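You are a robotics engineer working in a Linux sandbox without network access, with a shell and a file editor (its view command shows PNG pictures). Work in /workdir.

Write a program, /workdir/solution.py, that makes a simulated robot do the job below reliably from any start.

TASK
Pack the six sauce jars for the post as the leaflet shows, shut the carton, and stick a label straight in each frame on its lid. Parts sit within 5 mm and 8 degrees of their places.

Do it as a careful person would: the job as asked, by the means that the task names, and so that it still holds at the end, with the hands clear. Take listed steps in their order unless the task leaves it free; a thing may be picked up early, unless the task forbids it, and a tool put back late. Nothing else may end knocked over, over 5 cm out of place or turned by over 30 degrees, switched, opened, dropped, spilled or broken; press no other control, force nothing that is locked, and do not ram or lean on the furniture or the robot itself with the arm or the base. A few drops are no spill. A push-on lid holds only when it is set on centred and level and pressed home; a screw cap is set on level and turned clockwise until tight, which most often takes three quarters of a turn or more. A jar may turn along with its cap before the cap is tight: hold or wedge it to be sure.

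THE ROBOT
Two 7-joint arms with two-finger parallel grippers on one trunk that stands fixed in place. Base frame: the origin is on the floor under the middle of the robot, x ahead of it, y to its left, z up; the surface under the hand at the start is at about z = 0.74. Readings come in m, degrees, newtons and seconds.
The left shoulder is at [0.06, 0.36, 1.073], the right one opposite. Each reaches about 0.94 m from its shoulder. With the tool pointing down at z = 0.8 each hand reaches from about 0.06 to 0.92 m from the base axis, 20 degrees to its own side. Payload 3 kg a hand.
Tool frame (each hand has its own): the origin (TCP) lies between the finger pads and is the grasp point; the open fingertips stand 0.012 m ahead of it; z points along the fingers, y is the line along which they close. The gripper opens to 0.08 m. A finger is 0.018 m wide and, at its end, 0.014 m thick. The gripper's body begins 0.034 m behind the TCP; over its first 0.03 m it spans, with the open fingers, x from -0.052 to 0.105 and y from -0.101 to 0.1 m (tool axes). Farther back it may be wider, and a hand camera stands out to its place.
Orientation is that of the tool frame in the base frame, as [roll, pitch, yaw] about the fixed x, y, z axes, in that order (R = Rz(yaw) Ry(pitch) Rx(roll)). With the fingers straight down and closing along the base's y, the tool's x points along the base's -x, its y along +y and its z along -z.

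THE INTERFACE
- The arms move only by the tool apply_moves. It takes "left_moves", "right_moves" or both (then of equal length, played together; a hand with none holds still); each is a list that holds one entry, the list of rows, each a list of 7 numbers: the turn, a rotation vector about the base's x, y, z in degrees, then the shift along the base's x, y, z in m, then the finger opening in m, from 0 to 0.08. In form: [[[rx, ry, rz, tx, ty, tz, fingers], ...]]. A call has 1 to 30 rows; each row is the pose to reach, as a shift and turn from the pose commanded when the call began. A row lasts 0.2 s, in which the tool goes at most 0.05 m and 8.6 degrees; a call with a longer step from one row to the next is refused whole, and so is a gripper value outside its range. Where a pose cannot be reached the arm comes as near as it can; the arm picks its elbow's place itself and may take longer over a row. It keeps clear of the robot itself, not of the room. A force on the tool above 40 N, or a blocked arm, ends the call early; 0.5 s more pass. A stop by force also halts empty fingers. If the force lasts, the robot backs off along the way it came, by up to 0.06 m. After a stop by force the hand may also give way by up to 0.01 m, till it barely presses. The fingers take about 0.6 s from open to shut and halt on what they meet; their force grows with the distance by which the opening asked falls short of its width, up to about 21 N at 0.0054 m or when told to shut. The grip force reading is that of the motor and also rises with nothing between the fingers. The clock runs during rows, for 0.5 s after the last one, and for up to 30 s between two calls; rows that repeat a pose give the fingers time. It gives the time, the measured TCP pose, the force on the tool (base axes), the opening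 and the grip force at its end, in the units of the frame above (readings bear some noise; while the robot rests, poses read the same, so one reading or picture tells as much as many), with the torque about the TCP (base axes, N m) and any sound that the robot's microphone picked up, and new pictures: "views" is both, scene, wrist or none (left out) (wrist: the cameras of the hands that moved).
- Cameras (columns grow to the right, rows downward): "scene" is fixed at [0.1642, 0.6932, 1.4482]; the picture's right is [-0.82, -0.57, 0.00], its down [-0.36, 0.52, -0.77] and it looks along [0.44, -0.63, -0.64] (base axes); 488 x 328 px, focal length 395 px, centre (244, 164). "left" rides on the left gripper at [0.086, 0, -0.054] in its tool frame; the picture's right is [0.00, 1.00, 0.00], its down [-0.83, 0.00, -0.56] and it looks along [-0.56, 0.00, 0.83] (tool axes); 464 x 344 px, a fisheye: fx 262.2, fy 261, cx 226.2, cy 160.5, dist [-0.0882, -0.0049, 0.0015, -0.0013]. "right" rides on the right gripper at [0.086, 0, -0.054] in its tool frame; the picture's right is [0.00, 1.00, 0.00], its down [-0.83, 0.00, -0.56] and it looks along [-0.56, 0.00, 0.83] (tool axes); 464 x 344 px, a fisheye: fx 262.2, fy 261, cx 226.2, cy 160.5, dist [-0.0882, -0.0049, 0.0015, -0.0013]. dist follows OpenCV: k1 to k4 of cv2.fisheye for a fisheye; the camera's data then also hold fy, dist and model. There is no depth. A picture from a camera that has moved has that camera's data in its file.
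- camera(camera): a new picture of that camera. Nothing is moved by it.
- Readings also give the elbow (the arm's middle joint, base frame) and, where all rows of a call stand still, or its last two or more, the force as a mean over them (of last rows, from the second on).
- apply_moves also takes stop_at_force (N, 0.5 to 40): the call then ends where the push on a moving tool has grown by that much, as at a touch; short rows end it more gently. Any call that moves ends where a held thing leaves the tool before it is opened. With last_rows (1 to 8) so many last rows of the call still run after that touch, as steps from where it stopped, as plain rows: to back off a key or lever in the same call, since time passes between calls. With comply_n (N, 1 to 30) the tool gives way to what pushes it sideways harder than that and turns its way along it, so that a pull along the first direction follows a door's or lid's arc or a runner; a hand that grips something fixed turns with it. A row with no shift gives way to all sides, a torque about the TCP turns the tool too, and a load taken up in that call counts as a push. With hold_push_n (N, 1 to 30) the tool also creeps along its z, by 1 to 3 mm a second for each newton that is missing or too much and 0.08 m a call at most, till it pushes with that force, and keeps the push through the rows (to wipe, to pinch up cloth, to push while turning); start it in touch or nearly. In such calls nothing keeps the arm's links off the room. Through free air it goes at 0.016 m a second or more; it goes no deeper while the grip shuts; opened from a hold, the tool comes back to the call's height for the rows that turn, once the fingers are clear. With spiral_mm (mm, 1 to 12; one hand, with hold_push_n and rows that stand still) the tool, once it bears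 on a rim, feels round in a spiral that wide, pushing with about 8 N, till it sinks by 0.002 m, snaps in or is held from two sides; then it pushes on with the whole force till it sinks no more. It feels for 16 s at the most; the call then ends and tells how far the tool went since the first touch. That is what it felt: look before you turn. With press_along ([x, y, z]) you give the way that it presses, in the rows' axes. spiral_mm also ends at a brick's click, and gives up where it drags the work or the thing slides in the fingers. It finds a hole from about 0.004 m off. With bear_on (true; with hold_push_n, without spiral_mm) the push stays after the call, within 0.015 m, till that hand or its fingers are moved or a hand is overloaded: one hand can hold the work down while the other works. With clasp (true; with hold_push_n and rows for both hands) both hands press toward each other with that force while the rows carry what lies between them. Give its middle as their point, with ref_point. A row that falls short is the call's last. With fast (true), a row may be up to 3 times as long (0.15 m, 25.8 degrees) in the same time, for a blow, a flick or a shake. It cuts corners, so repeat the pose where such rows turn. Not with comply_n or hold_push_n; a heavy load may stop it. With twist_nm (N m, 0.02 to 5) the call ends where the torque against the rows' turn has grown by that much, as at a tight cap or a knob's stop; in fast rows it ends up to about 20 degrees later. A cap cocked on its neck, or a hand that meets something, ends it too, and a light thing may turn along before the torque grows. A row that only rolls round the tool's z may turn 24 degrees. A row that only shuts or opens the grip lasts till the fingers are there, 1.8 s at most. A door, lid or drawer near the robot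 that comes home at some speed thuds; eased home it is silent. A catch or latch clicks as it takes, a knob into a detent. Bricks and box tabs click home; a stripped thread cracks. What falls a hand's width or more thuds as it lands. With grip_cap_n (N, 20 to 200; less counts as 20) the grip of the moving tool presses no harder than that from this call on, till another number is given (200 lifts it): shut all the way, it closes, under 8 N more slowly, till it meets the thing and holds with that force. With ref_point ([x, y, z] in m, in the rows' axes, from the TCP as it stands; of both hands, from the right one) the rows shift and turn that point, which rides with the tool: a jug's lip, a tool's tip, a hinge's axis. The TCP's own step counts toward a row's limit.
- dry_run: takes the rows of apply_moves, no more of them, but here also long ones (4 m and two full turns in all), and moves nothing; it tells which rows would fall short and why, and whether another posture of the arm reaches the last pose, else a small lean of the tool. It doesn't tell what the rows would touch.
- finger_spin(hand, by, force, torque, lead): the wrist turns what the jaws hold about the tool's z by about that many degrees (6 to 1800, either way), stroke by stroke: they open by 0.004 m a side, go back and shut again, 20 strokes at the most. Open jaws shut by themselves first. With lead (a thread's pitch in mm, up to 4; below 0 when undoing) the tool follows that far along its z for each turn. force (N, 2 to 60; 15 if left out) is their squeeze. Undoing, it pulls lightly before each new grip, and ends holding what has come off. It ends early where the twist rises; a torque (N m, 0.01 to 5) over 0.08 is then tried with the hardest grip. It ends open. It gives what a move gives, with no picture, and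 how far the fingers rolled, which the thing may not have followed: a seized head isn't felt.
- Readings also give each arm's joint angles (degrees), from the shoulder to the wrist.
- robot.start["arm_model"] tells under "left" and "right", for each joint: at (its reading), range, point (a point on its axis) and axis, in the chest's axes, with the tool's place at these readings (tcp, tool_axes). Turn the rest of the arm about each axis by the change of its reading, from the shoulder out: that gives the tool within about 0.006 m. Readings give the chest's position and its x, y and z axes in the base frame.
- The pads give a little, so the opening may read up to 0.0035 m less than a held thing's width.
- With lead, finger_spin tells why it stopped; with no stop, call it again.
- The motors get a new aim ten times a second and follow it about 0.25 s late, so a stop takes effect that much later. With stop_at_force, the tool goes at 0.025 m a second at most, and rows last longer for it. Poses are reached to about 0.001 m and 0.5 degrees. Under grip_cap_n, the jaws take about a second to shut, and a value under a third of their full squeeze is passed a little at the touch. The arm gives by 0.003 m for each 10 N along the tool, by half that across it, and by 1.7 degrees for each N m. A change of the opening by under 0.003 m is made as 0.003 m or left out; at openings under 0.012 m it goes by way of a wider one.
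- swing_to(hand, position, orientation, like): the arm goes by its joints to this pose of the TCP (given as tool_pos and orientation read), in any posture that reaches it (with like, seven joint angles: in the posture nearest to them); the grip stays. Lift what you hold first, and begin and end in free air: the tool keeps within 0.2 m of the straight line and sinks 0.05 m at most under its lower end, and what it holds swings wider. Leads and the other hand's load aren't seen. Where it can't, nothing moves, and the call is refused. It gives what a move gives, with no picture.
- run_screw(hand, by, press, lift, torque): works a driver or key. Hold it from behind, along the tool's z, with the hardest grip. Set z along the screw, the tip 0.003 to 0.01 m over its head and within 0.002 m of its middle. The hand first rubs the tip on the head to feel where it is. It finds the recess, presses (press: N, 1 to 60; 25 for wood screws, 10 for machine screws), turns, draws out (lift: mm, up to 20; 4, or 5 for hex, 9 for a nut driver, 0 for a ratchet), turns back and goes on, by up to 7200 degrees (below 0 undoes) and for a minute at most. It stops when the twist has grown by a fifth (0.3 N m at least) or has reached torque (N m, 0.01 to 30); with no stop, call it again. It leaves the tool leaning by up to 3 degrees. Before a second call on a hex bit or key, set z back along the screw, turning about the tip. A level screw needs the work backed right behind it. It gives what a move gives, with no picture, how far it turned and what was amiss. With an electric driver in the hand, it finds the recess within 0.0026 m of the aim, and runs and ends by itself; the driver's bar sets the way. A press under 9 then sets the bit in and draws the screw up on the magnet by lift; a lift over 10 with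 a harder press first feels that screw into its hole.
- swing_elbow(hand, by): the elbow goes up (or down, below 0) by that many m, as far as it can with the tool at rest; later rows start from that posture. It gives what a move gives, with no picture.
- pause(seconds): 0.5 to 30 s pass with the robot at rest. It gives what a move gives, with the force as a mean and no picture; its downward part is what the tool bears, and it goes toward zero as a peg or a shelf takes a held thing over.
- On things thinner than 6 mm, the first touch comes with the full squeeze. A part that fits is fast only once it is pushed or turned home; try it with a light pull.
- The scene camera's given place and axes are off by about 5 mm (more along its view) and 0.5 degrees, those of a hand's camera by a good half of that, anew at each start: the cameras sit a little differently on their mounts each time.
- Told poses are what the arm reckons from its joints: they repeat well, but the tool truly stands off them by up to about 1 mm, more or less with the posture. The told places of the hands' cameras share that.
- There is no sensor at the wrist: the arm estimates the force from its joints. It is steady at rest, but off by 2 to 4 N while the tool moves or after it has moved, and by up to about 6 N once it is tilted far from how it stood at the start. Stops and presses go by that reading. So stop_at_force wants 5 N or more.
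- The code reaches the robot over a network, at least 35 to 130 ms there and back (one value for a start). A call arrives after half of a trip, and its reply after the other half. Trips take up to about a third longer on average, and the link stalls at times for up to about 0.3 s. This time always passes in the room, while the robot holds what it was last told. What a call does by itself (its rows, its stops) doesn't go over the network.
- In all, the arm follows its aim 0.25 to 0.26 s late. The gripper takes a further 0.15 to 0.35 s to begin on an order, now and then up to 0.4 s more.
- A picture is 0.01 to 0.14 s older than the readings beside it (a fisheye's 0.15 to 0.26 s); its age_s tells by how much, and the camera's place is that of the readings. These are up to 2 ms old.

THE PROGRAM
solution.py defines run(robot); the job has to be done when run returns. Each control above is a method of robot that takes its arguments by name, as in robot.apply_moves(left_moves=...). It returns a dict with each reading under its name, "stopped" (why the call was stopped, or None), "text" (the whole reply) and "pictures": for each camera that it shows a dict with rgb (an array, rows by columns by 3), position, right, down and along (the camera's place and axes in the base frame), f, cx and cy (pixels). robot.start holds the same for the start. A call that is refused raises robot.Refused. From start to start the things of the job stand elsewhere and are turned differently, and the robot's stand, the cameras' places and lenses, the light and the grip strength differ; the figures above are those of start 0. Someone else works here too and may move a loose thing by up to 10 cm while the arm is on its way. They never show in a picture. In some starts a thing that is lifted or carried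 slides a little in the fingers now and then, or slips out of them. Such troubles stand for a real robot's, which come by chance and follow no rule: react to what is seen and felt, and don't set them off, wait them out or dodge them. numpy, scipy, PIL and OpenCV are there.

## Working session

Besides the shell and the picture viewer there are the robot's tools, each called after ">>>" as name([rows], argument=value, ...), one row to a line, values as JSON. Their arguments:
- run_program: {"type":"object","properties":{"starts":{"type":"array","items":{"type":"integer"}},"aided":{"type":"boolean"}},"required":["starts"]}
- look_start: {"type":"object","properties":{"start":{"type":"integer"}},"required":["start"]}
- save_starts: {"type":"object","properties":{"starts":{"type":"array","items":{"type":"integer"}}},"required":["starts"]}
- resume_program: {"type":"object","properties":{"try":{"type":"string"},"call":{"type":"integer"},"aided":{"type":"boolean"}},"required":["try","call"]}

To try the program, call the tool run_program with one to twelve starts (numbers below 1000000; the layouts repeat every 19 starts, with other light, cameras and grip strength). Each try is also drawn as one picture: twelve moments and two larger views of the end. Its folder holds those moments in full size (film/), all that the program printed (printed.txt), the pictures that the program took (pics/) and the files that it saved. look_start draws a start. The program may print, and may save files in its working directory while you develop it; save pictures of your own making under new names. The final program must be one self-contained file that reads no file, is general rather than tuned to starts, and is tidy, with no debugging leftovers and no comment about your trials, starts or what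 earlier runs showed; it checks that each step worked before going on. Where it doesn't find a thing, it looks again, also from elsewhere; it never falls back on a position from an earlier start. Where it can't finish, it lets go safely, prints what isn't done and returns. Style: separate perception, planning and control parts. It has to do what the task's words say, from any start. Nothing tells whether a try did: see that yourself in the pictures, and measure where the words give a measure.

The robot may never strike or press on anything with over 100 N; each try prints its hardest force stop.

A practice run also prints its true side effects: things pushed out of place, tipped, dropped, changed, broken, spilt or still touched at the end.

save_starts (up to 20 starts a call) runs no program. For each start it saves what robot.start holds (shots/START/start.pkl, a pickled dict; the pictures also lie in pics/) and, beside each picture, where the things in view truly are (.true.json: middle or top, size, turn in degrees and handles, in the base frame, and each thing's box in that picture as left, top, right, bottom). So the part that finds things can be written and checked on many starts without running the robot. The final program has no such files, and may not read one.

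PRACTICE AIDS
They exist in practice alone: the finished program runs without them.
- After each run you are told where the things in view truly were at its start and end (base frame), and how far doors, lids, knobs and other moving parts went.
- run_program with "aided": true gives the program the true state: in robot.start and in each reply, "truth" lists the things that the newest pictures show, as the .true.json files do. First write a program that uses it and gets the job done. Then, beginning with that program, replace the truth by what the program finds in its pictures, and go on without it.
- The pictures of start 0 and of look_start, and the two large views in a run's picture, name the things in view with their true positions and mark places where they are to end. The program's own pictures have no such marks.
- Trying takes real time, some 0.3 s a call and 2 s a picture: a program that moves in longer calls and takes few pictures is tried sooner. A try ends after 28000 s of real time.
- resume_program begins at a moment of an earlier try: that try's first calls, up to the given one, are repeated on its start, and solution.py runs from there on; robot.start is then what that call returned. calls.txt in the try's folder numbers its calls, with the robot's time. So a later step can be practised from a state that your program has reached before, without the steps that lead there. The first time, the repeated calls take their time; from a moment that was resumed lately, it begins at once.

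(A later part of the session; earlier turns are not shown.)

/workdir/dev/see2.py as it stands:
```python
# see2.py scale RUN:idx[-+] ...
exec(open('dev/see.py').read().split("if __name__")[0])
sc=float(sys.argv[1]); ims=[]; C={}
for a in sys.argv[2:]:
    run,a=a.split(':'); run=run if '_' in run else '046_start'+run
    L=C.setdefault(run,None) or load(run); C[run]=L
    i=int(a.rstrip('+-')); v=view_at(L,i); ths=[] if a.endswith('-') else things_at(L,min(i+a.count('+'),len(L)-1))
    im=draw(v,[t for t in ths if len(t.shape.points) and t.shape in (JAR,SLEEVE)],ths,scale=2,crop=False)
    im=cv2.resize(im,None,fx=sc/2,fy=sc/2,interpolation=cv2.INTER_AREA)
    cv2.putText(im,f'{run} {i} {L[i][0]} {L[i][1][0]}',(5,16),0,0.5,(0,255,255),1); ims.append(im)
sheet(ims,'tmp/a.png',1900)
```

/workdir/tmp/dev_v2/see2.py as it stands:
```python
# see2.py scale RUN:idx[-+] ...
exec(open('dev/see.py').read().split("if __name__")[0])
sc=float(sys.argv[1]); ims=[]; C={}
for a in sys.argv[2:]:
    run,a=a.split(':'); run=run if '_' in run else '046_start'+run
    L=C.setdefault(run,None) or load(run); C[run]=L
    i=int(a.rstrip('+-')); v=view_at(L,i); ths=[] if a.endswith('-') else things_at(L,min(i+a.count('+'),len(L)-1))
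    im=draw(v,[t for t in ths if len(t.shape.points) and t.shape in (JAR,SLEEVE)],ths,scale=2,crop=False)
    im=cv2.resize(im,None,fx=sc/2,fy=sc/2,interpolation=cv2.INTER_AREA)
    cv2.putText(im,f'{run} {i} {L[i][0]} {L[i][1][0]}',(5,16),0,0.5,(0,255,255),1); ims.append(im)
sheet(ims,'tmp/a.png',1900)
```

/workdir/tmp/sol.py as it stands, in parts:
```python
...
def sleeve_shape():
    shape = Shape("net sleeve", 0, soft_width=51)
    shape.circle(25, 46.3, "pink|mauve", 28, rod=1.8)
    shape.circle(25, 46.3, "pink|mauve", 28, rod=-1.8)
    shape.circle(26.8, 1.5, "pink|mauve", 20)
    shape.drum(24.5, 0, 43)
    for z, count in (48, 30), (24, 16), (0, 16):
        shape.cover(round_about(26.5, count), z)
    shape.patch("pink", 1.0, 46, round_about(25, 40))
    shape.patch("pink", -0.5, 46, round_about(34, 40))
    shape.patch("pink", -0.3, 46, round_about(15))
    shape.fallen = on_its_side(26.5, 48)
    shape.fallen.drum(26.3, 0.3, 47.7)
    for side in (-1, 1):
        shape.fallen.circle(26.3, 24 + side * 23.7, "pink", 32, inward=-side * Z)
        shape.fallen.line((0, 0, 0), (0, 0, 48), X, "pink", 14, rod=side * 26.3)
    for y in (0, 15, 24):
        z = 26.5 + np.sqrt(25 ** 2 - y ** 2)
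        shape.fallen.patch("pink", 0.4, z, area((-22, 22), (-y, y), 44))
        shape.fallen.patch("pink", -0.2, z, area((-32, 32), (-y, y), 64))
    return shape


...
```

```bash
cd /workdir; sed -n '385,452p' runs/047_start159/trace.txt | sed -E 's/, /,/g; s/^ +//; s/move<//; s/-0\.0([] ,])/0\1/g; s/([[ ,])0\.0([] ,])/\10\2/g; s/-?1(79\.[7-9]|80\.0) /180 /; s/net sleeve/sleeve/; s/ e\[[^]]*\]//; s/ moved \[[^]]*\]//' | grep -v "PIC\|misfit\|slide" | cut -c1-190
```

```text
#223 t511.7 l travel<sweep n9 [719.6 339.8 1045.0 | 180 -0.1 -179.9] F[1.2,0,-0.5] op0.0797 gf0.2 el[36,26,-42,94,19,67,-10] 
#225 t515.0 l travel<use n13 [419.6 500.1 1040.4 | 180 -0.1 -179.9] F[-0.7,-0.1,-0.6] op0.0797 gf0.1 el[24,-36,-43,149,-27,62,1] 
#226 t516.2 r travel<sweep n3 [419.7 -459.9 1040.3 | 180 -0.2 -180.0] F[1.5,0.1,-0.7] op0.08 gf0.1 el[-52,-35,36,151,22,61,-34] 
#227 t519.2 r travel<sweep n12 [410.2 -179.4 1044.8 | 180 -9.9 179.9] F[0.2,-1.9,0.7] op0.08 gf0.1 el[-39,-39,58,140,34,78,-3] 
#229 t521.9 r travel<sweep n10 [719.6 -200.3 1045.0 | 180 0.2 -180.0] F[0.3,-0.1,0.5] op0.08 gf0.0 el[-120,-40,118,87,36,74,-6] 
#231 t524.0 r travel<sweep n7 [559.8 -300.3 1044.6 | 180 -4.9 -180.0] F[1.5,0,-0.7] op0.08 gf0.1 el[-75,-17,78,125,19,65,-8] 
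search sleeve -> False sup 0.33/58 [523.8 208.6 754.0 | 0 0 97.4] TRUE-est [67.2,8.4,18.0] yaw 0.0
search sleeve -> True sup 0.60/47 [539.8 5.5 754.5 | 5.0 52.9 -0.6] TRUE-est [-146.8,-97.2,-4.9] yaw 0.0
#233 t558.4 r travel<approach n19 [312.3 42.9 865.2 | 180 8.1 -135.0] F[-0.5,2.0,-0.8] op0.0679 gf0.0 el[-40,-38,106,142,65,37,-31] 
confirm sleeve -> True sup 0.76/68 [313.2 41.8 740.0 | 0 0 0.0] TRUE-est [0.8,0.2,0] yaw 0.0
#235 t561.2 r approach<pick n3 [313.3 41.6 865.2 | 180 8.1 -135.0] F[-0.8,2.3,-0.5] op0.0679 gf0.0 el[-40,-38,106,142,65,37,-31] 
#236 t564.2 r approach<pick n12 [313.6 42.0 817.9 | 180 8.1 -135.0] F[-1.0,0.7,1.1] op0.0679 gf0.0 el[-49,-42,117,140,74,34,-36] 
confirm sleeve -> True sup 0.72/67 [312.7 41.5 740.0 | 0 0 45.0] TRUE-est [1.3,0.5,0] yaw 0.0
confirm sleeve -> True sup 0.78/134 [312.9 41.6 740.0 | 0 0 45.0] TRUE-est [1.1,0.4,0] yaw 0.0
#238 t567.0 r pick<fetch n10 [313.1 41.9 785.5 | 180 8.1 -135.0] F[-0.4,-0.1,1.5] op0.0679 gf0.1 el[-54,-45,123,138,80,32,-40] 
#239 t569.4 r shut<pick<fetch n2 [313.4 41.7 786.9 | 180 8.0 -134.9] F[-0.6,0.4,0.6] op0.0307 gf30.7 el[-54,-45,123,138,80,32,-41] ['stopped in row 2 (right hand): the force on the tool pass
#240 t570.3 r shut<pick<fetch n2 [313.4 41.9 786.9 | 180 8.1 -134.9] F[-0.6,0.5,0.7] op0.0307 gf30.6 el[-54,-45,123,138,80,32,-41] 
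#241 t572.3 r pick<fetch n7 [313.1 41.6 806.3 | 180 8.1 -134.9] F[0.1,1.5,-0.3] op0.0307 gf30.6 el[-51,-43,119,139,76,33,-38] 
#242 t576.9 r travel<carry n19 [586.0 216.4 865.0 | 180 7.9 -82.8] F[0,0.6,0.7] op0.0304 gf30.1 el[-105,-66,131,65,56,66,-73] 
#243 t578.1 l travel<post_watcher n3 [419.9 500.4 1040.0 | 180 -0.1 -179.9] F[-0.1,0.6,-1.3] op0.0797 gf0.1 el[24,-36,-43,149,-27,62,0] 
#244 t581.7 l travel<post_watcher n15 [447.5 403.5 1039.2 | 180 20.9 120.1] F[0.1,0.7,-0.4] op0.0797 gf0.0 el[44,-50,-57,154,-27,51,-49] 
confirm carton -> False sup 0.41/213 [563.1 150.3 740.0 | 0 0.0 -82.7] TRUE-est [17.9,7.7,0] yaw -7.3
search carton -> True sup 0.81/200 [580.2 157.1 740.0 | 0 0 -89.9] TRUE-est [0.8,0.9,0] yaw -0.1
fit_pair sleeve -> True sup 0.66/91 [586.1 215.8 818.9 | -0.3 0.7 97.2] TRUE-est [1.1,-0.1,0.1] yaw 0.0
fit_pair carton -> True sup 0.84/213 [580.3 157.3 740.0 | 0 0 -89.9] TRUE-est [0.7,0.7,0] yaw -0.1
#247 t586.5 l travel<use n15 [419.8 500.0 1039.9 | 180 0.1 179.8] F[0.1,-0.1,-1.1] op0.0797 gf0.0 el[24,-36,-43,149,-26,61,0] 
#248 t589.0 r travel<carry n9 [611.9 220.3 866.0 | 180 8.5 -104.9] F[-1.7,1.3,-0.2] op0.0304 gf30.8 el[-108,-70,128,58,58,66,-50] 
#249 t590.3 l travel<post_watcher n3 [419.7 500.0 1039.9 | 180 0.1 -179.7] F[-0.1,0.4,-1.2] op0.0797 gf0.0 el[24,-36,-43,149,-26,61,0] 
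#250 t593.9 l travel<post_watcher n15 [444.0 371.0 979.8 | 180 29.0 130.1] F[0.8,-0.9,0] op0.0797 gf0.0 el[44,-46,-65,165,-31,28,-40] 
confirm carton -> False sup 0.45/223 [580.3 157.3 740.0 | 0 0 -89.9] TRUE-est [18.7,2.7,0] yaw -7.1
search carton -> True sup 0.58/218 [589.0 160.1 740.0 | 0 0 -96.5] TRUE-est [10.0,-0.1,0] yaw -0.5
fit_pair sleeve -> True sup 0.42/83 [611.6 219.8 819.5 | 0 0.8 75.1] TRUE-est [1.4,-0.1,0.5] yaw 0.0
fit_pair carton -> True sup 0.63/227 [589.7 159.5 740.0 | 0 0 -97.2] TRUE-est [9.3,0.5,0] yaw 0.2
#253 t598.6 l travel<use n15 [420.1 500.2 1039.9 | 180 0 179.8] F[0.3,-0.2,-1.2] op0.0797 gf0.0 el[24,-35,-43,149,-26,62,0] 
#254 t602.7 r travel<carry n17 [628.3 218.1 867.1 | 180 9.2 -172.3] F[-1.2,1.8,0.7] op0.0304 gf30.2 el[-106,-77,118,52,58,69,22] 
#255 t604.0 l travel<post_watcher n3 [420.0 500.3 1039.9 | 180 0 179.8] F[0,-0.4,-0.7] op0.0797 gf0.0 el[24,-35,-43,149,-26,62,0] 
#256 t607.5 l travel<post_watcher n15 [456.3 371.0 980.0 | 180 28.9 129.9] F[1.7,0.5,-0.5] op0.0797 gf0.1 el[47,-44,-66,163,-29,27,-41] 
confirm carton -> True sup 0.60/249 [593.4 162.2 740.0 | 0 0 -101.0] TRUE-est [21.6,-4.2,0] yaw -1.0
fit_pair sleeve -> True sup 0.65/84 [626.9 218.0 821.2 | 0 0.6 7.7] TRUE-est [1.9,0,-0.2] yaw 0.0
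fit_pair carton -> True sup 0.63/248 [592.5 162.3 740.0 | 0 0 -101.3] TRUE-est [22.5,-4.3,0] yaw -0.7
#259 t610.8 r aim<insert n9 [637.0 218.0 840.0 | 180 9.7 -176.5] F[-1.0,0.7,0] op0.0304 gf30.9 el[-109,-81,118,47,59,68,28] 
confirm carton -> False sup 0.48/196 [592.5 162.3 740.0 | 0 0 -101.3] TRUE-est [47.5,-12.3,0] yaw 2.3
search carton -> True sup 0.91/192 [638.4 149.8 740.0 | 0 0 -98.6] TRUE-est [1.6,0.2,0] yaw -0.4
fit_pair sleeve -> True sup 0.70/81 [635.7 218.1 793.9 | -0.2 0.4 3.5] TRUE-est [1.1,-0.1,0.1] yaw 0.0
fit_pair carton -> True sup 0.90/222 [638.5 149.7 740.0 | 0 0 -98.6] TRUE-est [1.5,0.3,0] yaw -0.4
#262 t615.6 l travel<use n15 [420.4 499.8 1040.0 | 180 -0.1 -179.8] F[0,0.2,-1.4] op0.0797 gf0.0 el[24,-35,-42,149,-26,62,0] 
```

```bash
cd /workdir; python3 dev/see2.py 1 047_start159:88- 047_start159:89- 047_start159:90- 047_start159:91- 047_start159:92- 047_start159:93- 047_start159:94- 047_start159:95-
```

```text
(no output)
```

View /workdir/tmp/a.png

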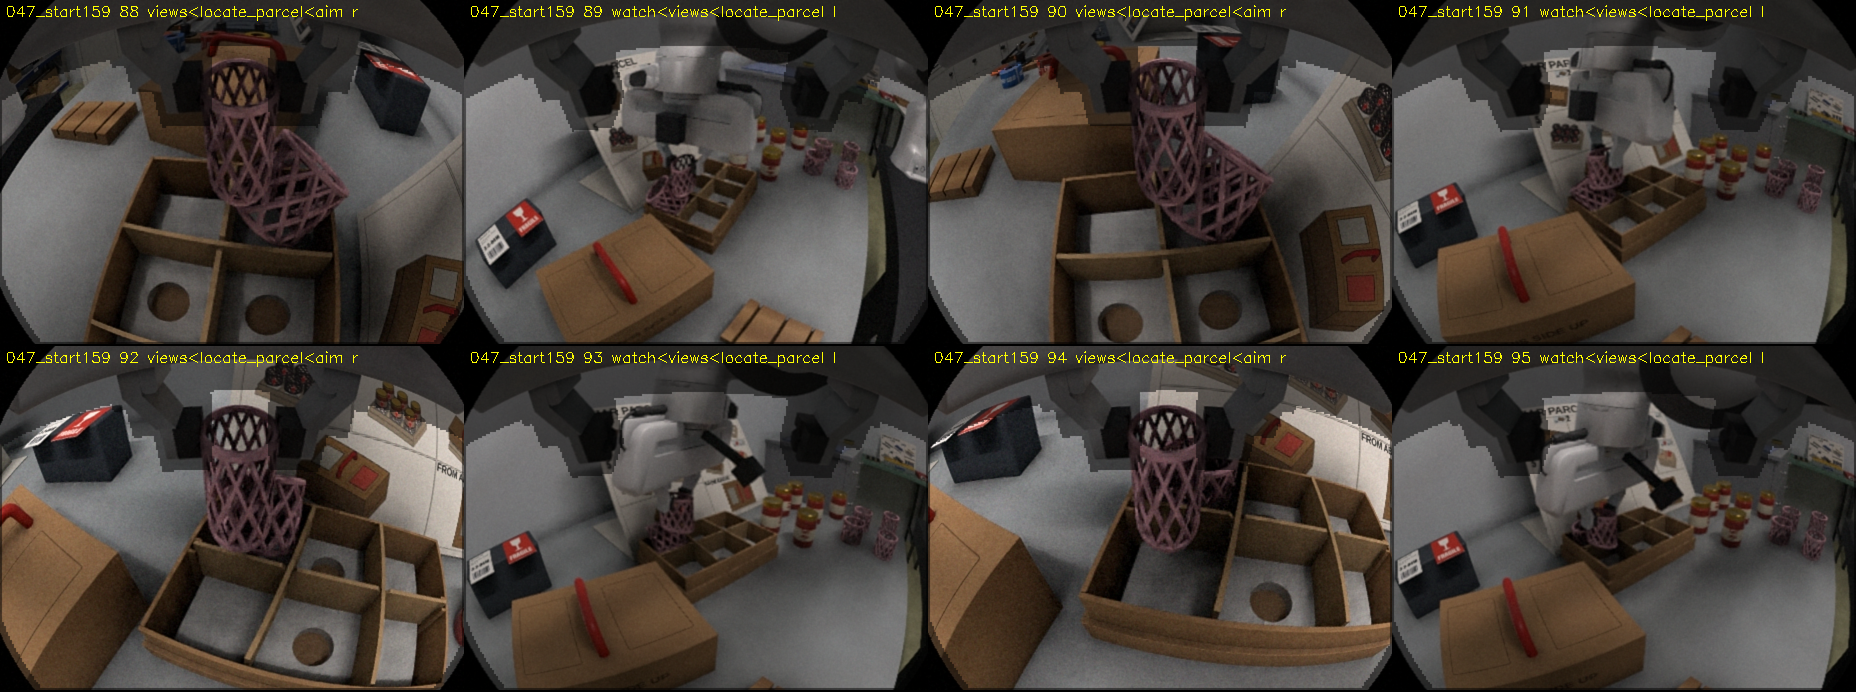

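```bash
cd /workdir; for f in runs/0[2-4][0-9]_start*/trace.txt; do grep -B3 "Setback: .*slipped" $f | awk -v f=$(basename $(dirname $f)) '/INJECT/{inj=1} /^  #/{last=$0} /Setback/{ if(!inj) print f, $0, "|", last; inj=0}' ; done | sed -E 's/ el\[[^]]*\]//; s/ F\[[^]]*\]//; s/Setback: the //; s/ slipped out of the fingers.//; s/\["stop.*in row/ row/' | cut -c1-230; echo; for f in runs/0[34][0-9]_start*/printed.txt; do grep -l "slipped" $f; done | wc -l; grep -c "slipped" runs/040_start*/printed.txt
```

```text
021_start23 net sleeve |   #181 t411.4 r move<pick<fetch n2 [340.7 -239.4 805.0 | 179.8 -0.1 -120.0] e[0.5, 0.1, -0.0] op0.0476 gf0.0 
021_start25 sauce jar |   #235 t518.3 r move<travel<carry n20 [670.1 -254.8 902.9 | 180.0 -0.3 -136.0] e[65.3, -294.4, -0.1] op0.0298 gf0.1 ['stopped in row 6 (right hand): the held thing left the tool; the commanded pose is now t
032_start47 net sleeve |   #187 t409.7 r move<travel<carry n21 [365.1 -74.9 864.9 | -179.8 0.2 -107.5] e[-219.6, -230.1, -0.1] op0.0478 gf0.0 ['stopped in row 6 (right hand): the held thing left the tool; the commanded pose is now
032_start47 net sleeve |   #235 t524.5 r move<pick<fetch n7 [372.3 -182.9 805.5 | 179.9 0.1 -150.2] e[-0.1, -0.3, 0.5] op0.0485 gf0.1 
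032_start48 net sleeve |   #169 t373.3 r move<pick<fetch n7 [349.9 -186.0 804.3 | 179.9 0.2 -119.8] e[-0.1, -0.6, -0.7] op0.0482 gf0.1 
037_start43 foam pad |   #37 t79.1 l move<pick<fetch n7 [402.0 76.8 775.0 | -179.9 0.0 85.3] e[-0.1, -0.4, -0.2] op0.0238 gf0.0 
037_start43 net sleeve |   #236 t500.9 r move<pick<fetch n7 [672.1 -232.9 804.8 | 180.0 0.2 -135.3] e[-0.3, 0.5, -0.2] op0.0478 gf0.0 
037_start52 foam pad |   #36 t74.7 l move<pick<fetch n7 [350.5 27.0 762.9 | 180.0 0.2 89.2] e[-0.1, -0.0, -11.2] op0.0238 gf0.0 ['stopped in row 3 (left hand): the held thing left the tool; the commanded pose is now the measured o
037_start55 net sleeve |   #161 t364.8 r move<pick<fetch n7 [348.2 -163.7 802.7 | -180.0 -0.1 -120.1] e[-0.1, -0.2, -2.2] op0.0475 gf0.0 ['stopped in row 5 (right hand): the held thing left the tool; the commanded pose is now the 
040_start103 net sleeve |   #127 t252.0 l move<pick<fetch n7 [625.6 -49.7 804.9 | -179.9 0.1 164.9] e[-0.1, 0.0, -0.0] op0.0482 gf0.1 
040_start103 net sleeve |   #177 t366.2 l move<pick<fetch n7 [551.6 -140.1 804.5 | -180.0 0.0 165.1] e[-0.3, -0.4, -0.8] op0.0478 gf0.1 
040_start103 net sleeve |   #213 t443.1 l move<pick<fetch n7 [431.6 -43.3 805.2 | -179.9 0.2 135.2] e[0.0, -0.0, 0.1] op0.0478 gf0.0 
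040_start103 net sleeve |   #226 t477.2 l move<travel<carry n21 [704.5 106.7 865.4 | -179.9 0.0 -135.3] e[0.1, -0.4, 0.4] op0.0482 gf0.2 
040_start103 net sleeve |   #303 t650.6 r move<pick<fetch n7 [462.7 -188.6 804.8 | 179.8 0.0 -149.9] e[-0.1, 0.2, -0.2] op0.0476 gf0.0 
040_start103 net sleeve |   #315 t676.1 r move<pick<fetch n7 [463.3 -189.4 805.4 | 180.0 0.0 -149.9] e[0.4, 0.1, 0.0] op0.0484 gf0.1 
040_start104 net sleeve |   #140 t296.2 l move<pick<fetch n7 [361.3 13.8 805.0 | 180.0 0.2 135.0] e[0.0, -0.3, -0.2] op0.0479 gf0.1 
040_start108 net sleeve |   #169 t353.0 r move<travel<carry n21 [658.0 47.8 864.7 | 179.9 0.1 -93.8] e[-0.2, -0.2, -0.3] op0.0483 gf0.1 
040_start108 sauce jar |   #276 t603.0 r move<travel<carry n15 [661.2 -99.1 883.3 | 179.9 0.2 -105.0] e[-1.4, -207.4, 0.3] op0.03 gf0.0 ['stopped in row 4 (right hand): the held thing left the tool; the commanded pose is now the m
040_start111 net sleeve |   #147 t310.4 r move<travel<carry n22 [587.4 156.8 864.8 | 180.0 -0.1 176.4] e[-0.3, -0.1, -0.2] op0.049 gf0.0 
040_start113 foam pad |   #37 t77.6 l move<pick<fetch n7 [545.2 51.0 774.8 | -180.0 0.1 91.0] e[-0.1, 0.0, -0.1] op0.0245 gf0.0 
040_start113 foam pad |   #49 t94.8 l move<pick<fetch n5 [544.4 51.0 765.1 | 179.9 -0.1 90.8] e[-0.3, 0.2, -9.9] op0.0238 gf0.0 ['stopped in row 1 (left hand): the held thing left the tool; the commanded pose is now the measured o
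040_start118 net sleeve |   #133 t266.2 r move<pick<fetch n7 [452.4 -142.8 804.8 | 179.9 -0.1 -165.2] e[0.1, 0.1, -0.5] op0.048 gf0.0 
040_start118 net sleeve |   #180 t378.1 r move<travel<carry n19 [574.6 66.0 864.5 | -180.0 0.0 -178.7] e[-0.3, -0.3, -0.5] op0.0493 gf0.0 
040_start118 net sleeve |   #192 t404.8 r move<pick<fetch n7 [432.9 -243.5 804.2 | 180.0 0.2 -120.1] e[-0.4, -0.0, -0.8] op0.048 gf0.1 
040_start118 net sleeve |   #204 t430.8 r move<pick<fetch n7 [432.8 -243.5 804.5 | -180.0 -0.2 -119.7] e[0.3, 0.1, -0.6] op0.048 gf0.0 
040_start118 net sleeve |   #239 t508.4 r move<pick<fetch n7 [442.4 -318.3 804.9 | 179.9 0.2 179.8] e[-0.6, 0.4, -0.4] op0.0487 gf0.1 
040_start118 net sleeve |   #251 t537.0 r move<pick<fetch n7 [442.7 -317.7 804.5 | -179.8 -0.2 -179.8] e[0.2, -0.1, -0.7] op0.0477 gf0.1 
040_start118 net sleeve |   #285 t615.4 r move<pick<fetch n7 [339.2 -238.1 805.0 | 179.7 -7.9 -119.8] e[0.1, 0.3, -0.5] op0.0477 gf0.0 
045_start111 sauce jar |   #160 t679.1 r move<travel<carry n17 [649.5 -114.9 903.1 | -179.5 0.0 -160.9] e[3.0, -208.0, 0.1] op0.03 gf0.0 ['heard: thud', 'stopped in row 7 (right hand): the held thing left the tool; the commanded p
046_start139 net sleeve |   #217 t444.1 r move<travel<carry n23 [424.3 -292.4 879.8 | 179.7 -7.2 -163.7] e[-196.4, -190.7, 14.3] op0.0 gf19.2 ['stopped in row 8 (right hand): the held thing left the tool; the commanded pose is now
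046_start147 sauce jar |   #513 t1341.2 l move<travel<carry n26 [615.6 -261.8 901.8 | -179.9 16.1 135.2] e[105.3, -208.0, -2.3] op0.03 gf0.2 ['stopped in row 4 (left hand): the held thing left the tool; the commanded pose is now t
046_start150 sauce jar |   #300 t663.6 r move<travel<carry n17 [637.4 68.6 883.2 | 179.9 -0.4 -126.6] e[0.4, -0.7, 0.2] op0.0304 gf0.0 ['stopped in row 16 (right hand): the held thing left the tool; the commanded pose is now the m
047_start152 sauce jar |   #399 t836.1 r move<travel<carry n21 [586.3 -343.2 885.6 | 179.9 0.1 -179.9] e[-41.0, -342.4, -17.4] op0.0304 gf0.1 ['stopped in row 4 (right hand): the held thing left the tool; the commanded pose is now
047_start152 sauce jar |   #436 t932.0 r move<travel<set_down n29 [481.0 -44.8 838.1 | -179.9 28.0 169.2] e[-33.3, 291.8, 0.1] op0.0298 gf0.0 ['stopped in row 4 (right hand): the held thing left the tool; the commanded pose is now
047_start152 lid |   #516 t1160.7 l move<travel<carry n19 [658.9 264.9 934.1 | 180.0 0.0 171.9] e[3.6, 268.7, 0.1] op0.0 gf15.8 ['stopped in row 6 (left hand): the held thing left the tool; the commanded pose is now the measured o
047_start153 sauce jar |   #427 t917.6 r move<travel<set_down n26 [457.1 -215.5 850.1 | 179.9 -42.3 -134.5] e[-280.5, -77.8, -0.9] op0.03 gf0.1 ['stopped in row 4 (right hand): the held thing left the tool; the commanded pose is n
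047_start157 lid |   #469 t1082.5 l move<pick<fetch n7 [526.7 363.0 854.1 | 179.9 -0.1 165.8] e[-0.4, -0.5, 0.1] op0.0 gf17.2 ['stopped in row 7 (left hand): the held thing left the tool; the commanded pose is now the measured one
047_start161 sauce jar |   #527 t1262.6 l move<travel<carry n23 [442.7 16.9 902.8 | -179.8 0.0 135.2] e[-146.1, -77.3, -0.2] op0.03 gf0.1 ['stopped in row 5 (left hand): the held thing left the tool; the commanded pose is now the 
047_start169 sauce jar |   #384 t875.5 r move<pick<fetch n7 [538.1 -251.7 822.6 | 179.9 0.2 -120.0] e[-0.1, -0.1, -0.2] op0.0298 gf0.0 ['stopped in row 7 (right hand): the held thing left the tool; the commanded pose is now the me

26
runs/040_start100/printed.txt:0
runs/040_start102/printed.txt:0
runs/040_start103/printed.txt:6
runs/040_start104/printed.txt:1
runs/040_start107/printed.txt:0
runs/040_start108/printed.txt:2
runs/040_start109/printed.txt:0
runs/040_start111/printed.txt:1
runs/040_start113/printed.txt:2
runs/040_start115/printed.txt:0
runs/040_start116/printed.txt:0
runs/040_start118/printed.txt:7
```

```bash
cd /workdir; for f in runs/04[0-7]_start*/trace.txt; do grep -A1 "INJECT drop\|the held thing left" $f | grep "^  #" | grep -v "op0.04[6-9]" | grep -v back_off | sed -E "s|^|$(basename $(dirname $f)) |; s/ el\[[^]]*\]//; s/ F\[[^]]*\]//; s/ e\[[^]]*\]//; s/move<//; s/stopped in row ([0-9]+).*/row \1/" ; done | awk '{ if ($0 ~ /heard/ || $0 ~ / 9[0-9][0-9]\.[0-9] \|/) print }' | cut -c1-200; grep -n "Setback\|INJECT\|Not done\|heard" runs/047_start155/trace.txt | cut -c1-60 | tail -22
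```

```text
045_start111   #160 t679.1 r travel<carry n17 [649.5 -114.9 903.1 | -179.5 0.0 -160.9] op0.03 gf0.0 ['heard: thud', 'row 7
046_start147   #513 t1341.2 l travel<carry n26 [615.6 -261.8 901.8 | -179.9 16.1 135.2] op0.03 gf0.2 ['row 4
047_start152   #297 t619.6 r travel<carry n7 [595.0 -118.8 902.9 | -179.9 -0.3 -135.0] op0.08 gf0.0 ['heard: thud']
047_start152   #310 t651.8 r travel<carry n13 [617.6 14.4 902.9 | -179.9 0.1 -134.6] op0.0798 gf0.0 
047_start152   #516 t1160.7 l travel<carry n19 [658.9 264.9 934.1 | 180.0 0.0 171.9] op0.0 gf15.8 ['row 6
047_start153   #361 t752.1 r travel<carry n10 [660.1 -243.6 902.6 | -179.7 -0.2 -166.5] op0.08 gf0.1 ['heard: thud']
047_start155   #214 t451.4 l travel<carry n10 [482.0 19.1 897.6 | 176.6 -36.7 34.6] op0.08 gf0.1 ['heard: thud']
047_start155   #378 t835.3 r travel<carry n10 [634.9 -137.7 903.2 | 180.0 0.0 177.3] op0.08 gf0.0 
047_start155   #391 t863.6 r travel<carry n15 [663.0 -53.1 902.5 | -179.9 -0.1 -152.6] op0.08 gf0.2 
047_start157   #402 t928.4 r travel<carry n6 [578.9 -213.0 903.3 | -179.9 0.0 -162.5] op0.0799 gf0.0 
047_start157   #415 t959.9 r travel<carry n13 [587.8 -50.6 902.8 | -180.0 -0.3 -143.3] op0.0799 gf0.0 ['heard: thud']
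047_start161   #335 t725.5 l travel<carry n20 [585.3 217.4 902.5 | 180.0 0.0 -132.9] op0.08 gf0.0 
047_start161   #348 t760.7 l travel<carry n19 [649.9 156.6 903.1 | 179.9 0.0 136.9] op0.08 gf0.0 
047_start161   #527 t1262.6 l travel<carry n23 [442.7 16.9 902.8 | -179.8 0.0 135.2] op0.03 gf0.1 ['row 5
047_start163   #314 t655.4 r travel<carry n14 [684.9 -141.5 902.9 | 179.9 -0.3 -173.7] op0.0799 gf0.1 ['heard: thud']
047_start165   #398 t896.3 r travel<carry n5 [695.0 -216.9 903.1 | 179.9 0.1 -165.1] op0.0799 gf0.0 
047_start169   #422 t960.1 r pack_one<g n15 [674.7 -320.1 917.9 | -180.0 -6.8 -180.0] op0.03 gf0.1 ['heard: thud', 'row 5
047_start169   #459 t1040.6 r travel<carry n21 [585.9 2.2 903.2 | -179.8 0.1 143.8] op0.08 gf0.0 ['heard: thud']
239:  INJECT topple net sleeve
242:  #137 t281.4 l set_fingers<pack_one<g n2 [499.1 -92.0 8
244:Setback: INJECTED topple.
267:  INJECT drop at row 5 of 23
269:Setback: the net sleeve slipped out of the fingers.
370:  INJECT drop at row 7 of 28
371:  #214 t451.4 l move<travel<carry n10 [482.0 19.1 897.6 
372:Setback: the net sleeve slipped out of the fingers.
609:  INJECT topple sauce jar
614:Setback: INJECTED topple.
672:  INJECT drop at row 7 of 20
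674:Setback: the sauce jar slipped out of the fingers.
693:  INJECT drop at row 12 of 22
695:Setback: the sauce jar slipped out of the fingers.
696:  #392 t865.0 r move<back_off<recovering n4 [663.1 -52.9
769:Setback: the sauce jar is not where the hand can take it
809:Not done: the jars and what follows, as the sauce jar ca
```

```bash
cd /workdir; sed -n '693,809p' runs/047_start155/trace.txt | sed -E 's/ el\[[^]]*\]//; s/, /,/g; s/^ +//; s/move<//; s/-0\.0([] ,])/0\1/g; s/([[ ,])0\.0([] ,])/\10\2/g; s/-?1(79\.[7-9]|80\.0) /180 /; s/sauce jar/jar/; s/ F\[[^]]*\]//; s/ e\[[^]]*\]//; s/ moved \[[^]]*\]//' | grep -v "travel<sweep\|travel<use\|PIC.*sweep\|misfit" | cut -c1-150 | head -70
```

```text
INJECT drop at row 12 of 22
#391 t863.6 r travel<carry n15 [663.0 -53.1 902.5 | 180 -0.1 -152.6] op0.08 gf0.2 
Setback: the jar slipped out of the fingers.
#392 t865.0 r back_off<recovering n4 [663.1 -52.9 912.8 | 180 -0.1 -152.6] op0.08 gf0.1 ['heard: crash']
#393 t866.6 l back_off<recovering n5 [420.0 500.2 1060.6 | 180 0.1 179.9] op0.0796 gf0.1 
#394 PIC 117 r locate<pack_one<g
confirm jar -> False sup 0.21/62 [663.0 -53.2 740.0 | 0 0.0 27.4] TRUE-est [11.0,-26.8,-3.0] yaw 0.0
search jar -> False sup 0.21/62 [663.0 -53.2 740.0 | 0 0.0 27.4] TRUE-est [11.0,-26.8,-3.0] yaw 0.0
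#395 t869.6 r travel<view_of n7 [588.9 -90.7 933.6 | 180 0.1 -153.1] op0.08 gf0.1 
#396 PIC 118 r view_of<locate<pack_one
confirm jar -> False sup 0.29/70 [663.0 -53.2 740.0 | 0 0.0 27.4] TRUE-est [11.0,-26.8,-3.0] yaw 0.0
search jar -> False sup 0.29/70 [663.0 -53.2 740.0 | 0 0.0 27.4] TRUE-est [11.0,-26.8,-3.0] yaw 0.0
#397 t873.1 r travel<view_of n10 [593.1 -7.8 933.4 | 180 0.3 147.0] op0.08 gf0.1 
#398 PIC 119 r view_of<locate<pack_one
confirm jar -> False sup 0.41/59 [663.0 -53.2 740.0 | 0 0.0 27.4] TRUE-est [11.0,-26.8,-3.0] yaw 0.0
search jar -> False sup 0.41/59 [663.0 -53.2 740.0 | 0 0.0 27.4] TRUE-est [11.0,-26.8,-3.0] yaw 0.0
#399 t878.6 r travel<view_of n20 [658.5 -136.0 934.0 | 180 0 -93.0] op0.08 gf0.1 
#400 PIC 120 r view_of<locate<pack_one
confirm jar -> False sup 0.35/77 [663.0 -53.2 740.0 | 0 0.0 27.4] TRUE-est [11.0,-26.8,-3.0] yaw 0.0
search jar -> False sup 0.35/77 [663.0 -53.2 740.0 | 0 0.0 27.4] TRUE-est [11.0,-26.8,-3.0] yaw 0.0
UNWOUND right [-141.8,44.6,130.1,150.0,-35.7,66.9,13.7] [-26.6,-29.3,10.9,152.1,6.2,56.9,-20.4]
search jar -> False sup 0.35/77 [663.0 -53.2 740.0 | 0 0.0 27.4] TRUE-est [11.0,-26.8,-3.0] yaw 0.0
search jar -> True sup 0.94/163 [671.9 -113.0 760.4 | 1.1 69.2 90.1] TRUE-est [1.5,0.3,-0.9] yaw 0.0
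#418 t945.0 r travel<approach n23 [672.9 -81.2 864.7 | -179.5 -20.7 89.1] op0.0599 gf0.0 
#419 PIC 127 r locate<approach<pick
confirm jar -> True sup 0.87/60 [673.1 -113.7 759.2 | 0.4 69.2 90.1] TRUE-est [0.7,1.0,0.4] yaw 0.0
confirm jar -> False sup 0.00/48 [635.4 -126.6 762.0 | -0.5 90.0 0] TRUE-est [3.6,46.3,10.0] yaw 0.0
#420 PIC 128 r locate<approach<pick
confirm jar -> False sup 0.00/48 [635.4 -126.6 762.0 | -0.5 90.0 0] TRUE-est [3.6,46.3,10.0] yaw 0.0
search jar -> False sup 0.00/48 [635.4 -126.6 762.0 | -0.5 90.0 0] TRUE-est [3.6,46.3,10.0] yaw 0.0
#421 t951.4 r travel<view_of n23 [559.0 -157.9 955.9 | 180 -0.2 -157.9] op0.08 gf0.0 
#422 PIC 129 r view_of<locate<approach
confirm jar -> False sup 0.07/67 [635.4 -126.6 762.0 | -0.5 90.0 0] TRUE-est [3.6,46.3,10.0] yaw 0.0
search jar -> False sup 0.07/67 [635.4 -126.6 762.0 | -0.5 90.0 0] TRUE-est [3.6,46.3,10.0] yaw 0.0
#423 t954.9 r travel<view_of n10 [569.7 -75.0 955.6 | 180 -0.3 142.1] op0.08 gf0.1 
#424 PIC 130 r view_of<locate<approach
confirm jar -> False sup 0.07/61 [635.4 -126.6 762.0 | -0.5 90.0 0] TRUE-est [3.6,46.3,10.0] yaw 0.0
search jar -> False sup 0.07/61 [635.4 -126.6 762.0 | -0.5 90.0 0] TRUE-est [3.6,46.3,10.0] yaw 0.0
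#425 t960.0 r travel<view_of n18 [623.8 -209.1 956.2 | 180 0.1 -98.0] op0.08 gf0.1 
#426 PIC 131 r view_of<locate<approach
confirm jar -> False sup 0.23/60 [635.4 -126.6 762.0 | -0.5 90.0 0] TRUE-est [3.6,46.3,10.0] yaw 0.0
search jar -> False sup 0.23/60 [635.4 -126.6 762.0 | -0.5 90.0 0] TRUE-est [3.6,46.3,10.0] yaw 0.0
search jar -> False sup 0.23/60 [635.4 -126.6 762.0 | -0.5 90.0 0] TRUE-est [3.6,46.3,10.0] yaw 0.0
search jar -> True sup 0.59/34 [429.7 127.8 823.4 | 27.2 43.4 3.2] TRUE-est [181.1,9.0,-57.0] yaw 0.0
Setback: the jar is not where the hand can take it.
#443 t1017.8 r back_off<recovering n4 [560.1 -300.6 1054.1 | 180 -4.7 179.9] op0.08 gf0.1 
#444 t1019.4 l back_off<recovering n5 [419.8 500.1 1050.3 | 180 0.1 -179.7] op0.0796 gf0.1 
#445 PIC 138 r locate<pack_one<g
confirm jar -> True sup 0.89/70 [670.2 -116.0 762.0 | 2.0 69.2 90.1] TRUE-est [2.6,3.3,-2.4] yaw 0.0
#447 t1034.4 l travel<approach n3 [419.8 500.0 1040.1 | 180 0.1 -179.7] op0.0796 gf0.0 
#448 t1038.4 l travel<approach n17 [469.8 101.4 924.3 | -175.6 -41.6 140.6] op0.0597 gf0.1 
#449 PIC 139 l locate<approach<pick
confirm jar -> False sup 0.00/82 [429.7 127.8 823.4 | 27.2 43.4 3.2] TRUE-est [181.1,9.0,-57.0] yaw 0.0
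search jar -> False sup 0.00/82 [429.7 127.8 823.4 | 27.2 43.4 3.2] TRUE-est [181.1,9.0,-57.0] yaw 0.0
#450 t1042.2 l travel<view_of n12 [359.6 171.7 1017.5 | 180 0.2 147.7] op0.0796 gf0.1 
#451 PIC 140 l view_of<locate<approach
confirm jar -> False sup 0.05/65 [429.7 127.8 823.4 | 27.2 43.4 3.2] TRUE-est [181.1,9.0,-57.0] yaw 0.0
search jar -> False sup 0.05/65 [429.7 127.8 823.4 | 27.2 43.4 3.2] TRUE-est [181.1,9.0,-57.0] yaw 0.0
#452 t1045.6 l travel<view_of n10 [432.9 210.2 1016.8 | 180 0.1 87.7] op0.0796 gf0.1 
#453 PIC 141 l view_of<locate<approach
confirm jar -> False sup 0.00/63 [429.7 127.8 823.4 | 27.2 43.4 3.2] TRUE-est [181.1,9.0,-57.0] yaw 0.0
search jar -> False sup 0.00/63 [429.7 127.8 823.4 | 27.2 43.4 3.2] TRUE-est [181.1,9.0,-57.0] yaw 0.0
#454 t1050.9 l travel<view_of n20 [356.7 88.9 1017.4 | 180 -0.1 -152.1] op0.0796 gf0.1 
#455 PIC 142 l view_of<locate<approach
confirm jar -> False sup 0.07/60 [429.7 127.8 823.4 | 27.2 43.4 3.2] TRUE-est [181.1,9.0,-57.0] yaw 0.0
search jar -> False sup 0.07/60 [429.7 127.8 823.4 | 27.2 43.4 3.2] TRUE-est [181.1,9.0,-57.0] yaw 0.0
search jar -> False sup 0.07/60 [429.7 127.8 823.4 | 27.2 43.4 3.2] TRUE-est [181.1,9.0,-57.0] yaw 0.0
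search jar -> False sup 0.07/60 [429.7 127.8 823.4 | 27.2 43.4 3.2] TRUE-est [181.1,9.0,-57.0] yaw 0.0
Not done: the jars and what follows,as the jar cannot be found.
```

```bash
cd /workdir; grep -n "Setback\|UNWOUND\|STATE" runs/047_start157/trace.txt | cut -c1-150 | head -12; grep -m3 -B8 -A8 "meet the other" runs/047_start157/trace.txt | sed -E 's/, /,/g; s/^ +//; s/move<//; s/-0\.0([] ,])/0\1/g; s/([[ ,])0\.0([] ,])/\10\2/g; s/-?1(79\.[7-9]|80\.0) /180 /; s/ F\[[^]]*\]//; s/ moved \[[^]]*\]//' | cut -c1-300
```

```text
58:  STATE after call 29: pack_one foam pad
99:  STATE after call 51: pack_one long divider
141:  STATE after call 75: pack_one short divider
183:  STATE after call 100: pack_one short divider
187:Setback: a pose was out of reach.
190:UNWOUND right [-95.3, -50.7, 159.9, 73.6, 18.0, 58.9, -25.9] [-23.4, -29.0, 7.8, 152.2, 4.3, 56.8, -19.0]
240:  STATE after call 135: pack_one net sleeve
258:Setback: the net sleeve slipped out of the fingers.
281:Setback: the net sleeve slipped out of the fingers.
357:  STATE after call 198: pack_one net sleeve
393:  STATE after call 217: pack_one net sleeve
429:  STATE after call 235: pack_one net sleeve
#99 PIC 34 r views<sits<pack_one
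#100 PIC 35 l watch<views<sits
fit_pair short divider -> True sup 0.70/104 [556.7 134.2 753.8 | -0.7 0.3 2.3] TRUE-est [-0.8,1.6,0.2] yaw 0.7
fit_pair carton -> True sup 0.81/283 [557.7 104.8 740.0 | 0 0 -88.2] TRUE-est [0.3,-0.8,0] yaw 0.2
misfit short divider sits<pack_one<g aside 2.7 high 0.2 lean 0.8 [-0.1 -2.1 -0.2 | -0.7 0.3 0.6]
STATE after call 100: pack_one short divider
#101 t206.8 l travel<use n20 [420.1 500.0 1040.0 | 180 0 179.9] e[0.1,0,0.0] op0.0799 gf0.1 el[-8,-27,-13,150,-7,56,-16] 
#102 t209.7 l travel<approach n12 [419.8 499.9 1400.2 | 180 0.1 179.9] e[-0.2,-0.1,0.2] op0.0799 gf0.0 el[-6,-21,-10,91,-4,110,-17] 
#103 t213.8 r travel<approach n16 [305.8 345.4 865.3 | 180 -0.1 -91.9] e[5.2,-5.0,0.3] op0.0183 gf0.0 el[-96,-51,160,74,18,58,-26] ['right hand out of reach,approached as far as the arm can: row 14 (row 14: the arm would meet the other arm; short by 0.008 m and 2.0 degrees)']
Setback: a pose was out of reach.
#104 t215.1 r set_fingers<back_off<recovering n2 [305.9 345.3 865.1 | 180 -0.1 -91.9] e[0.1,-0.1,-0.2] op0.0323 gf0.0 el[-96,-51,160,74,18,58,-26] 
#105 t216.5 r back_off<recovering n4 [307.0 345.3 874.5 | 180 -0.1 -91.9] e[1.1,0,-0.6] op0.0323 gf0.1 el[-95,-51,160,74,18,59,-26] 
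UNWOUND right [-95.3,-50.7,159.9,73.6,18.0,58.9,-25.9] [-23.4,-29.0,7.8,152.2,4.3,56.8,-19.0]
#107 t223.0 l back_off<recovering n5 [419.7 500.0 1410.2 | 180 0 179.9] e[-0.1,0.1,0] op0.0799 gf0.1 el[-6,-20,-10,88,-4,112,-18] 
#108 PIC 36 r locate<pack_one<g
confirm short divider -> False sup 0.00/0 [300.4 378.4 747.0 | 0 0 -89.6] TRUE-est [-0.4,1.6,0] yaw -0.4
search short divider -> False sup 0.00/0 [300.4 378.4 747.0 | 0 0 -89.6] TRUE-est [-0.4,1.6,0] yaw -0.4
```

```bash
cd /workdir; grep -n "search .*True" runs/047_start*/trace.txt | awk '{ if ($0 ~ /sleeve|jar/) print }' | sed -E 's/runs.047_start//; s/.trace.txt//; s/ moved \[[^]]*\]//; s/ +search (net|sauce)//; s/-> True//; s/ yaw.*//' | awk '{split($4,a,"/"); if (a[1]<0.72 || a[2]<50) print}' | cut -c1-140; cat dev/p0_geom.py
```

```text
152:554: jar  sup 0.82/39 [586.5 -163.2 740.0 | 0.0 -0.0 -0.0] TRUE-est [-0.5, -0.8, 0.0]
153:562: jar  sup 0.69/75 [712.4 -265.4 762.0 | -35.5 90.0 0.0] TRUE-est [-1.0, -0.9, 0.0]
155:768: jar  sup 0.59/34 [429.7 127.8 823.4 | 27.2 43.4 3.2] TRUE-est [181.1, 9.0, -57.0]
157:535: sleeve  sup 0.94/35 [270.2 54.7 766.5 | -0.3 90.0 0.0] TRUE-est [-1.2, -0.8, 0.5]
159:298: sleeve  sup 0.57/51 [677.0 383.8 818.9 | -7.0 6.0 -0.1] TRUE-est [-88.5, -169.7, -46.6]
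159:332: sleeve  sup 0.60/124 [568.9 223.7 815.6 | 179.7 59.6 169.2] TRUE-est [1.7, -2.9, -7.4]
159:396: sleeve  sup 0.60/47 [539.8 5.5 754.5 | 5.0 52.9 -0.6] TRUE-est [-146.8, -97.2, -4.9]
163:601: jar  sup 0.85/27 [675.4 -174.4 740.0 | -0.0 -0.0 0.0] TRUE-est [-0.4, 0.4, -0.0]
165:340: sleeve  sup 0.98/44 [524.3 -117.6 766.5 | -171.3 90.0 0.0] TRUE-est [0.4, -0.1, -0.5]
169:614: jar  sup 0.89/19 [552.9 -160.3 762.0 | 70.5 90.0 0.0] TRUE-est [-0.6, 0.3, 0.0]
import contextlib
import copy
import itertools
from dataclasses import dataclass

import cv2
import numpy as np
from scipy import ndimage
from scipy.spatial.transform import Rotation

# ---------------------------------------------------------------------------
# Geometry: poses are 4 x 4 matrices, lengths are in m, angles in degrees
# ---------------------------------------------------------------------------

MM = 0.001
X, Y, Z = np.eye(3)
DOWN = np.diag([-1.0, 1.0, -1.0, 1.0])      # fingers down, hand camera looking ahead


def shift(x=0.0, y=0.0, z=0.0):
    pose = np.eye(4)
    pose[:3, 3] = x, y, z
    return pose


def turn(axis, degrees):
    pose = np.eye(4)
    pose[:3, :3] = cv2.Rodrigues(np.asarray(axis, float) * np.radians(degrees))[0]
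    return pose


def upright(x, y, z, yaw=0.0):
    return shift(x, y, z) @ turn(Z, yaw)


def raised(pose, height):
    return shift(z=height) @ pose


def inverse(pose):
    out = np.eye(4)
    out[:3, :3] = pose[:3, :3].T
    out[:3, 3] = -pose[:3, :3].T @ pose[:3, 3]
    return out


def apply(pose, points):
    return np.asarray(points) @ pose[:3, :3].T + pose[:3, 3]


def nudged(pose, twist):
    """The pose after a small shift and turn (radians), both in its own axes."""
    step = shift(*twist[:3])
    step[:3, :3] = Rotation.from_rotvec(twist[3:]).as_matrix()
    return pose @ step


def twist_of(pose):
    return np.r_[pose[:3, 3], Rotation.from_matrix(pose[:3, :3]).as_rotvec()]


def yaw_of(pose):
    return np.degrees(np.arctan2(pose[1, 0] - pose[0, 1], pose[0, 0] + pose[1, 1]))


def lean_of(pose):
    return np.degrees(np.arccos(np.clip(pose[2, 2], -1, 1)))


def wrap(degrees, period=360.0):
    return (degrees + period / 2) % period - period / 2


def unit(vectors):
    return vectors / np.maximum(np.linalg.norm(vectors, axis=-1, keepdims=True), 1e-12)


def flat_distance(a, b):
    return float(np.linalg.norm(a[:2, 3] - b[:2, 3]))
```

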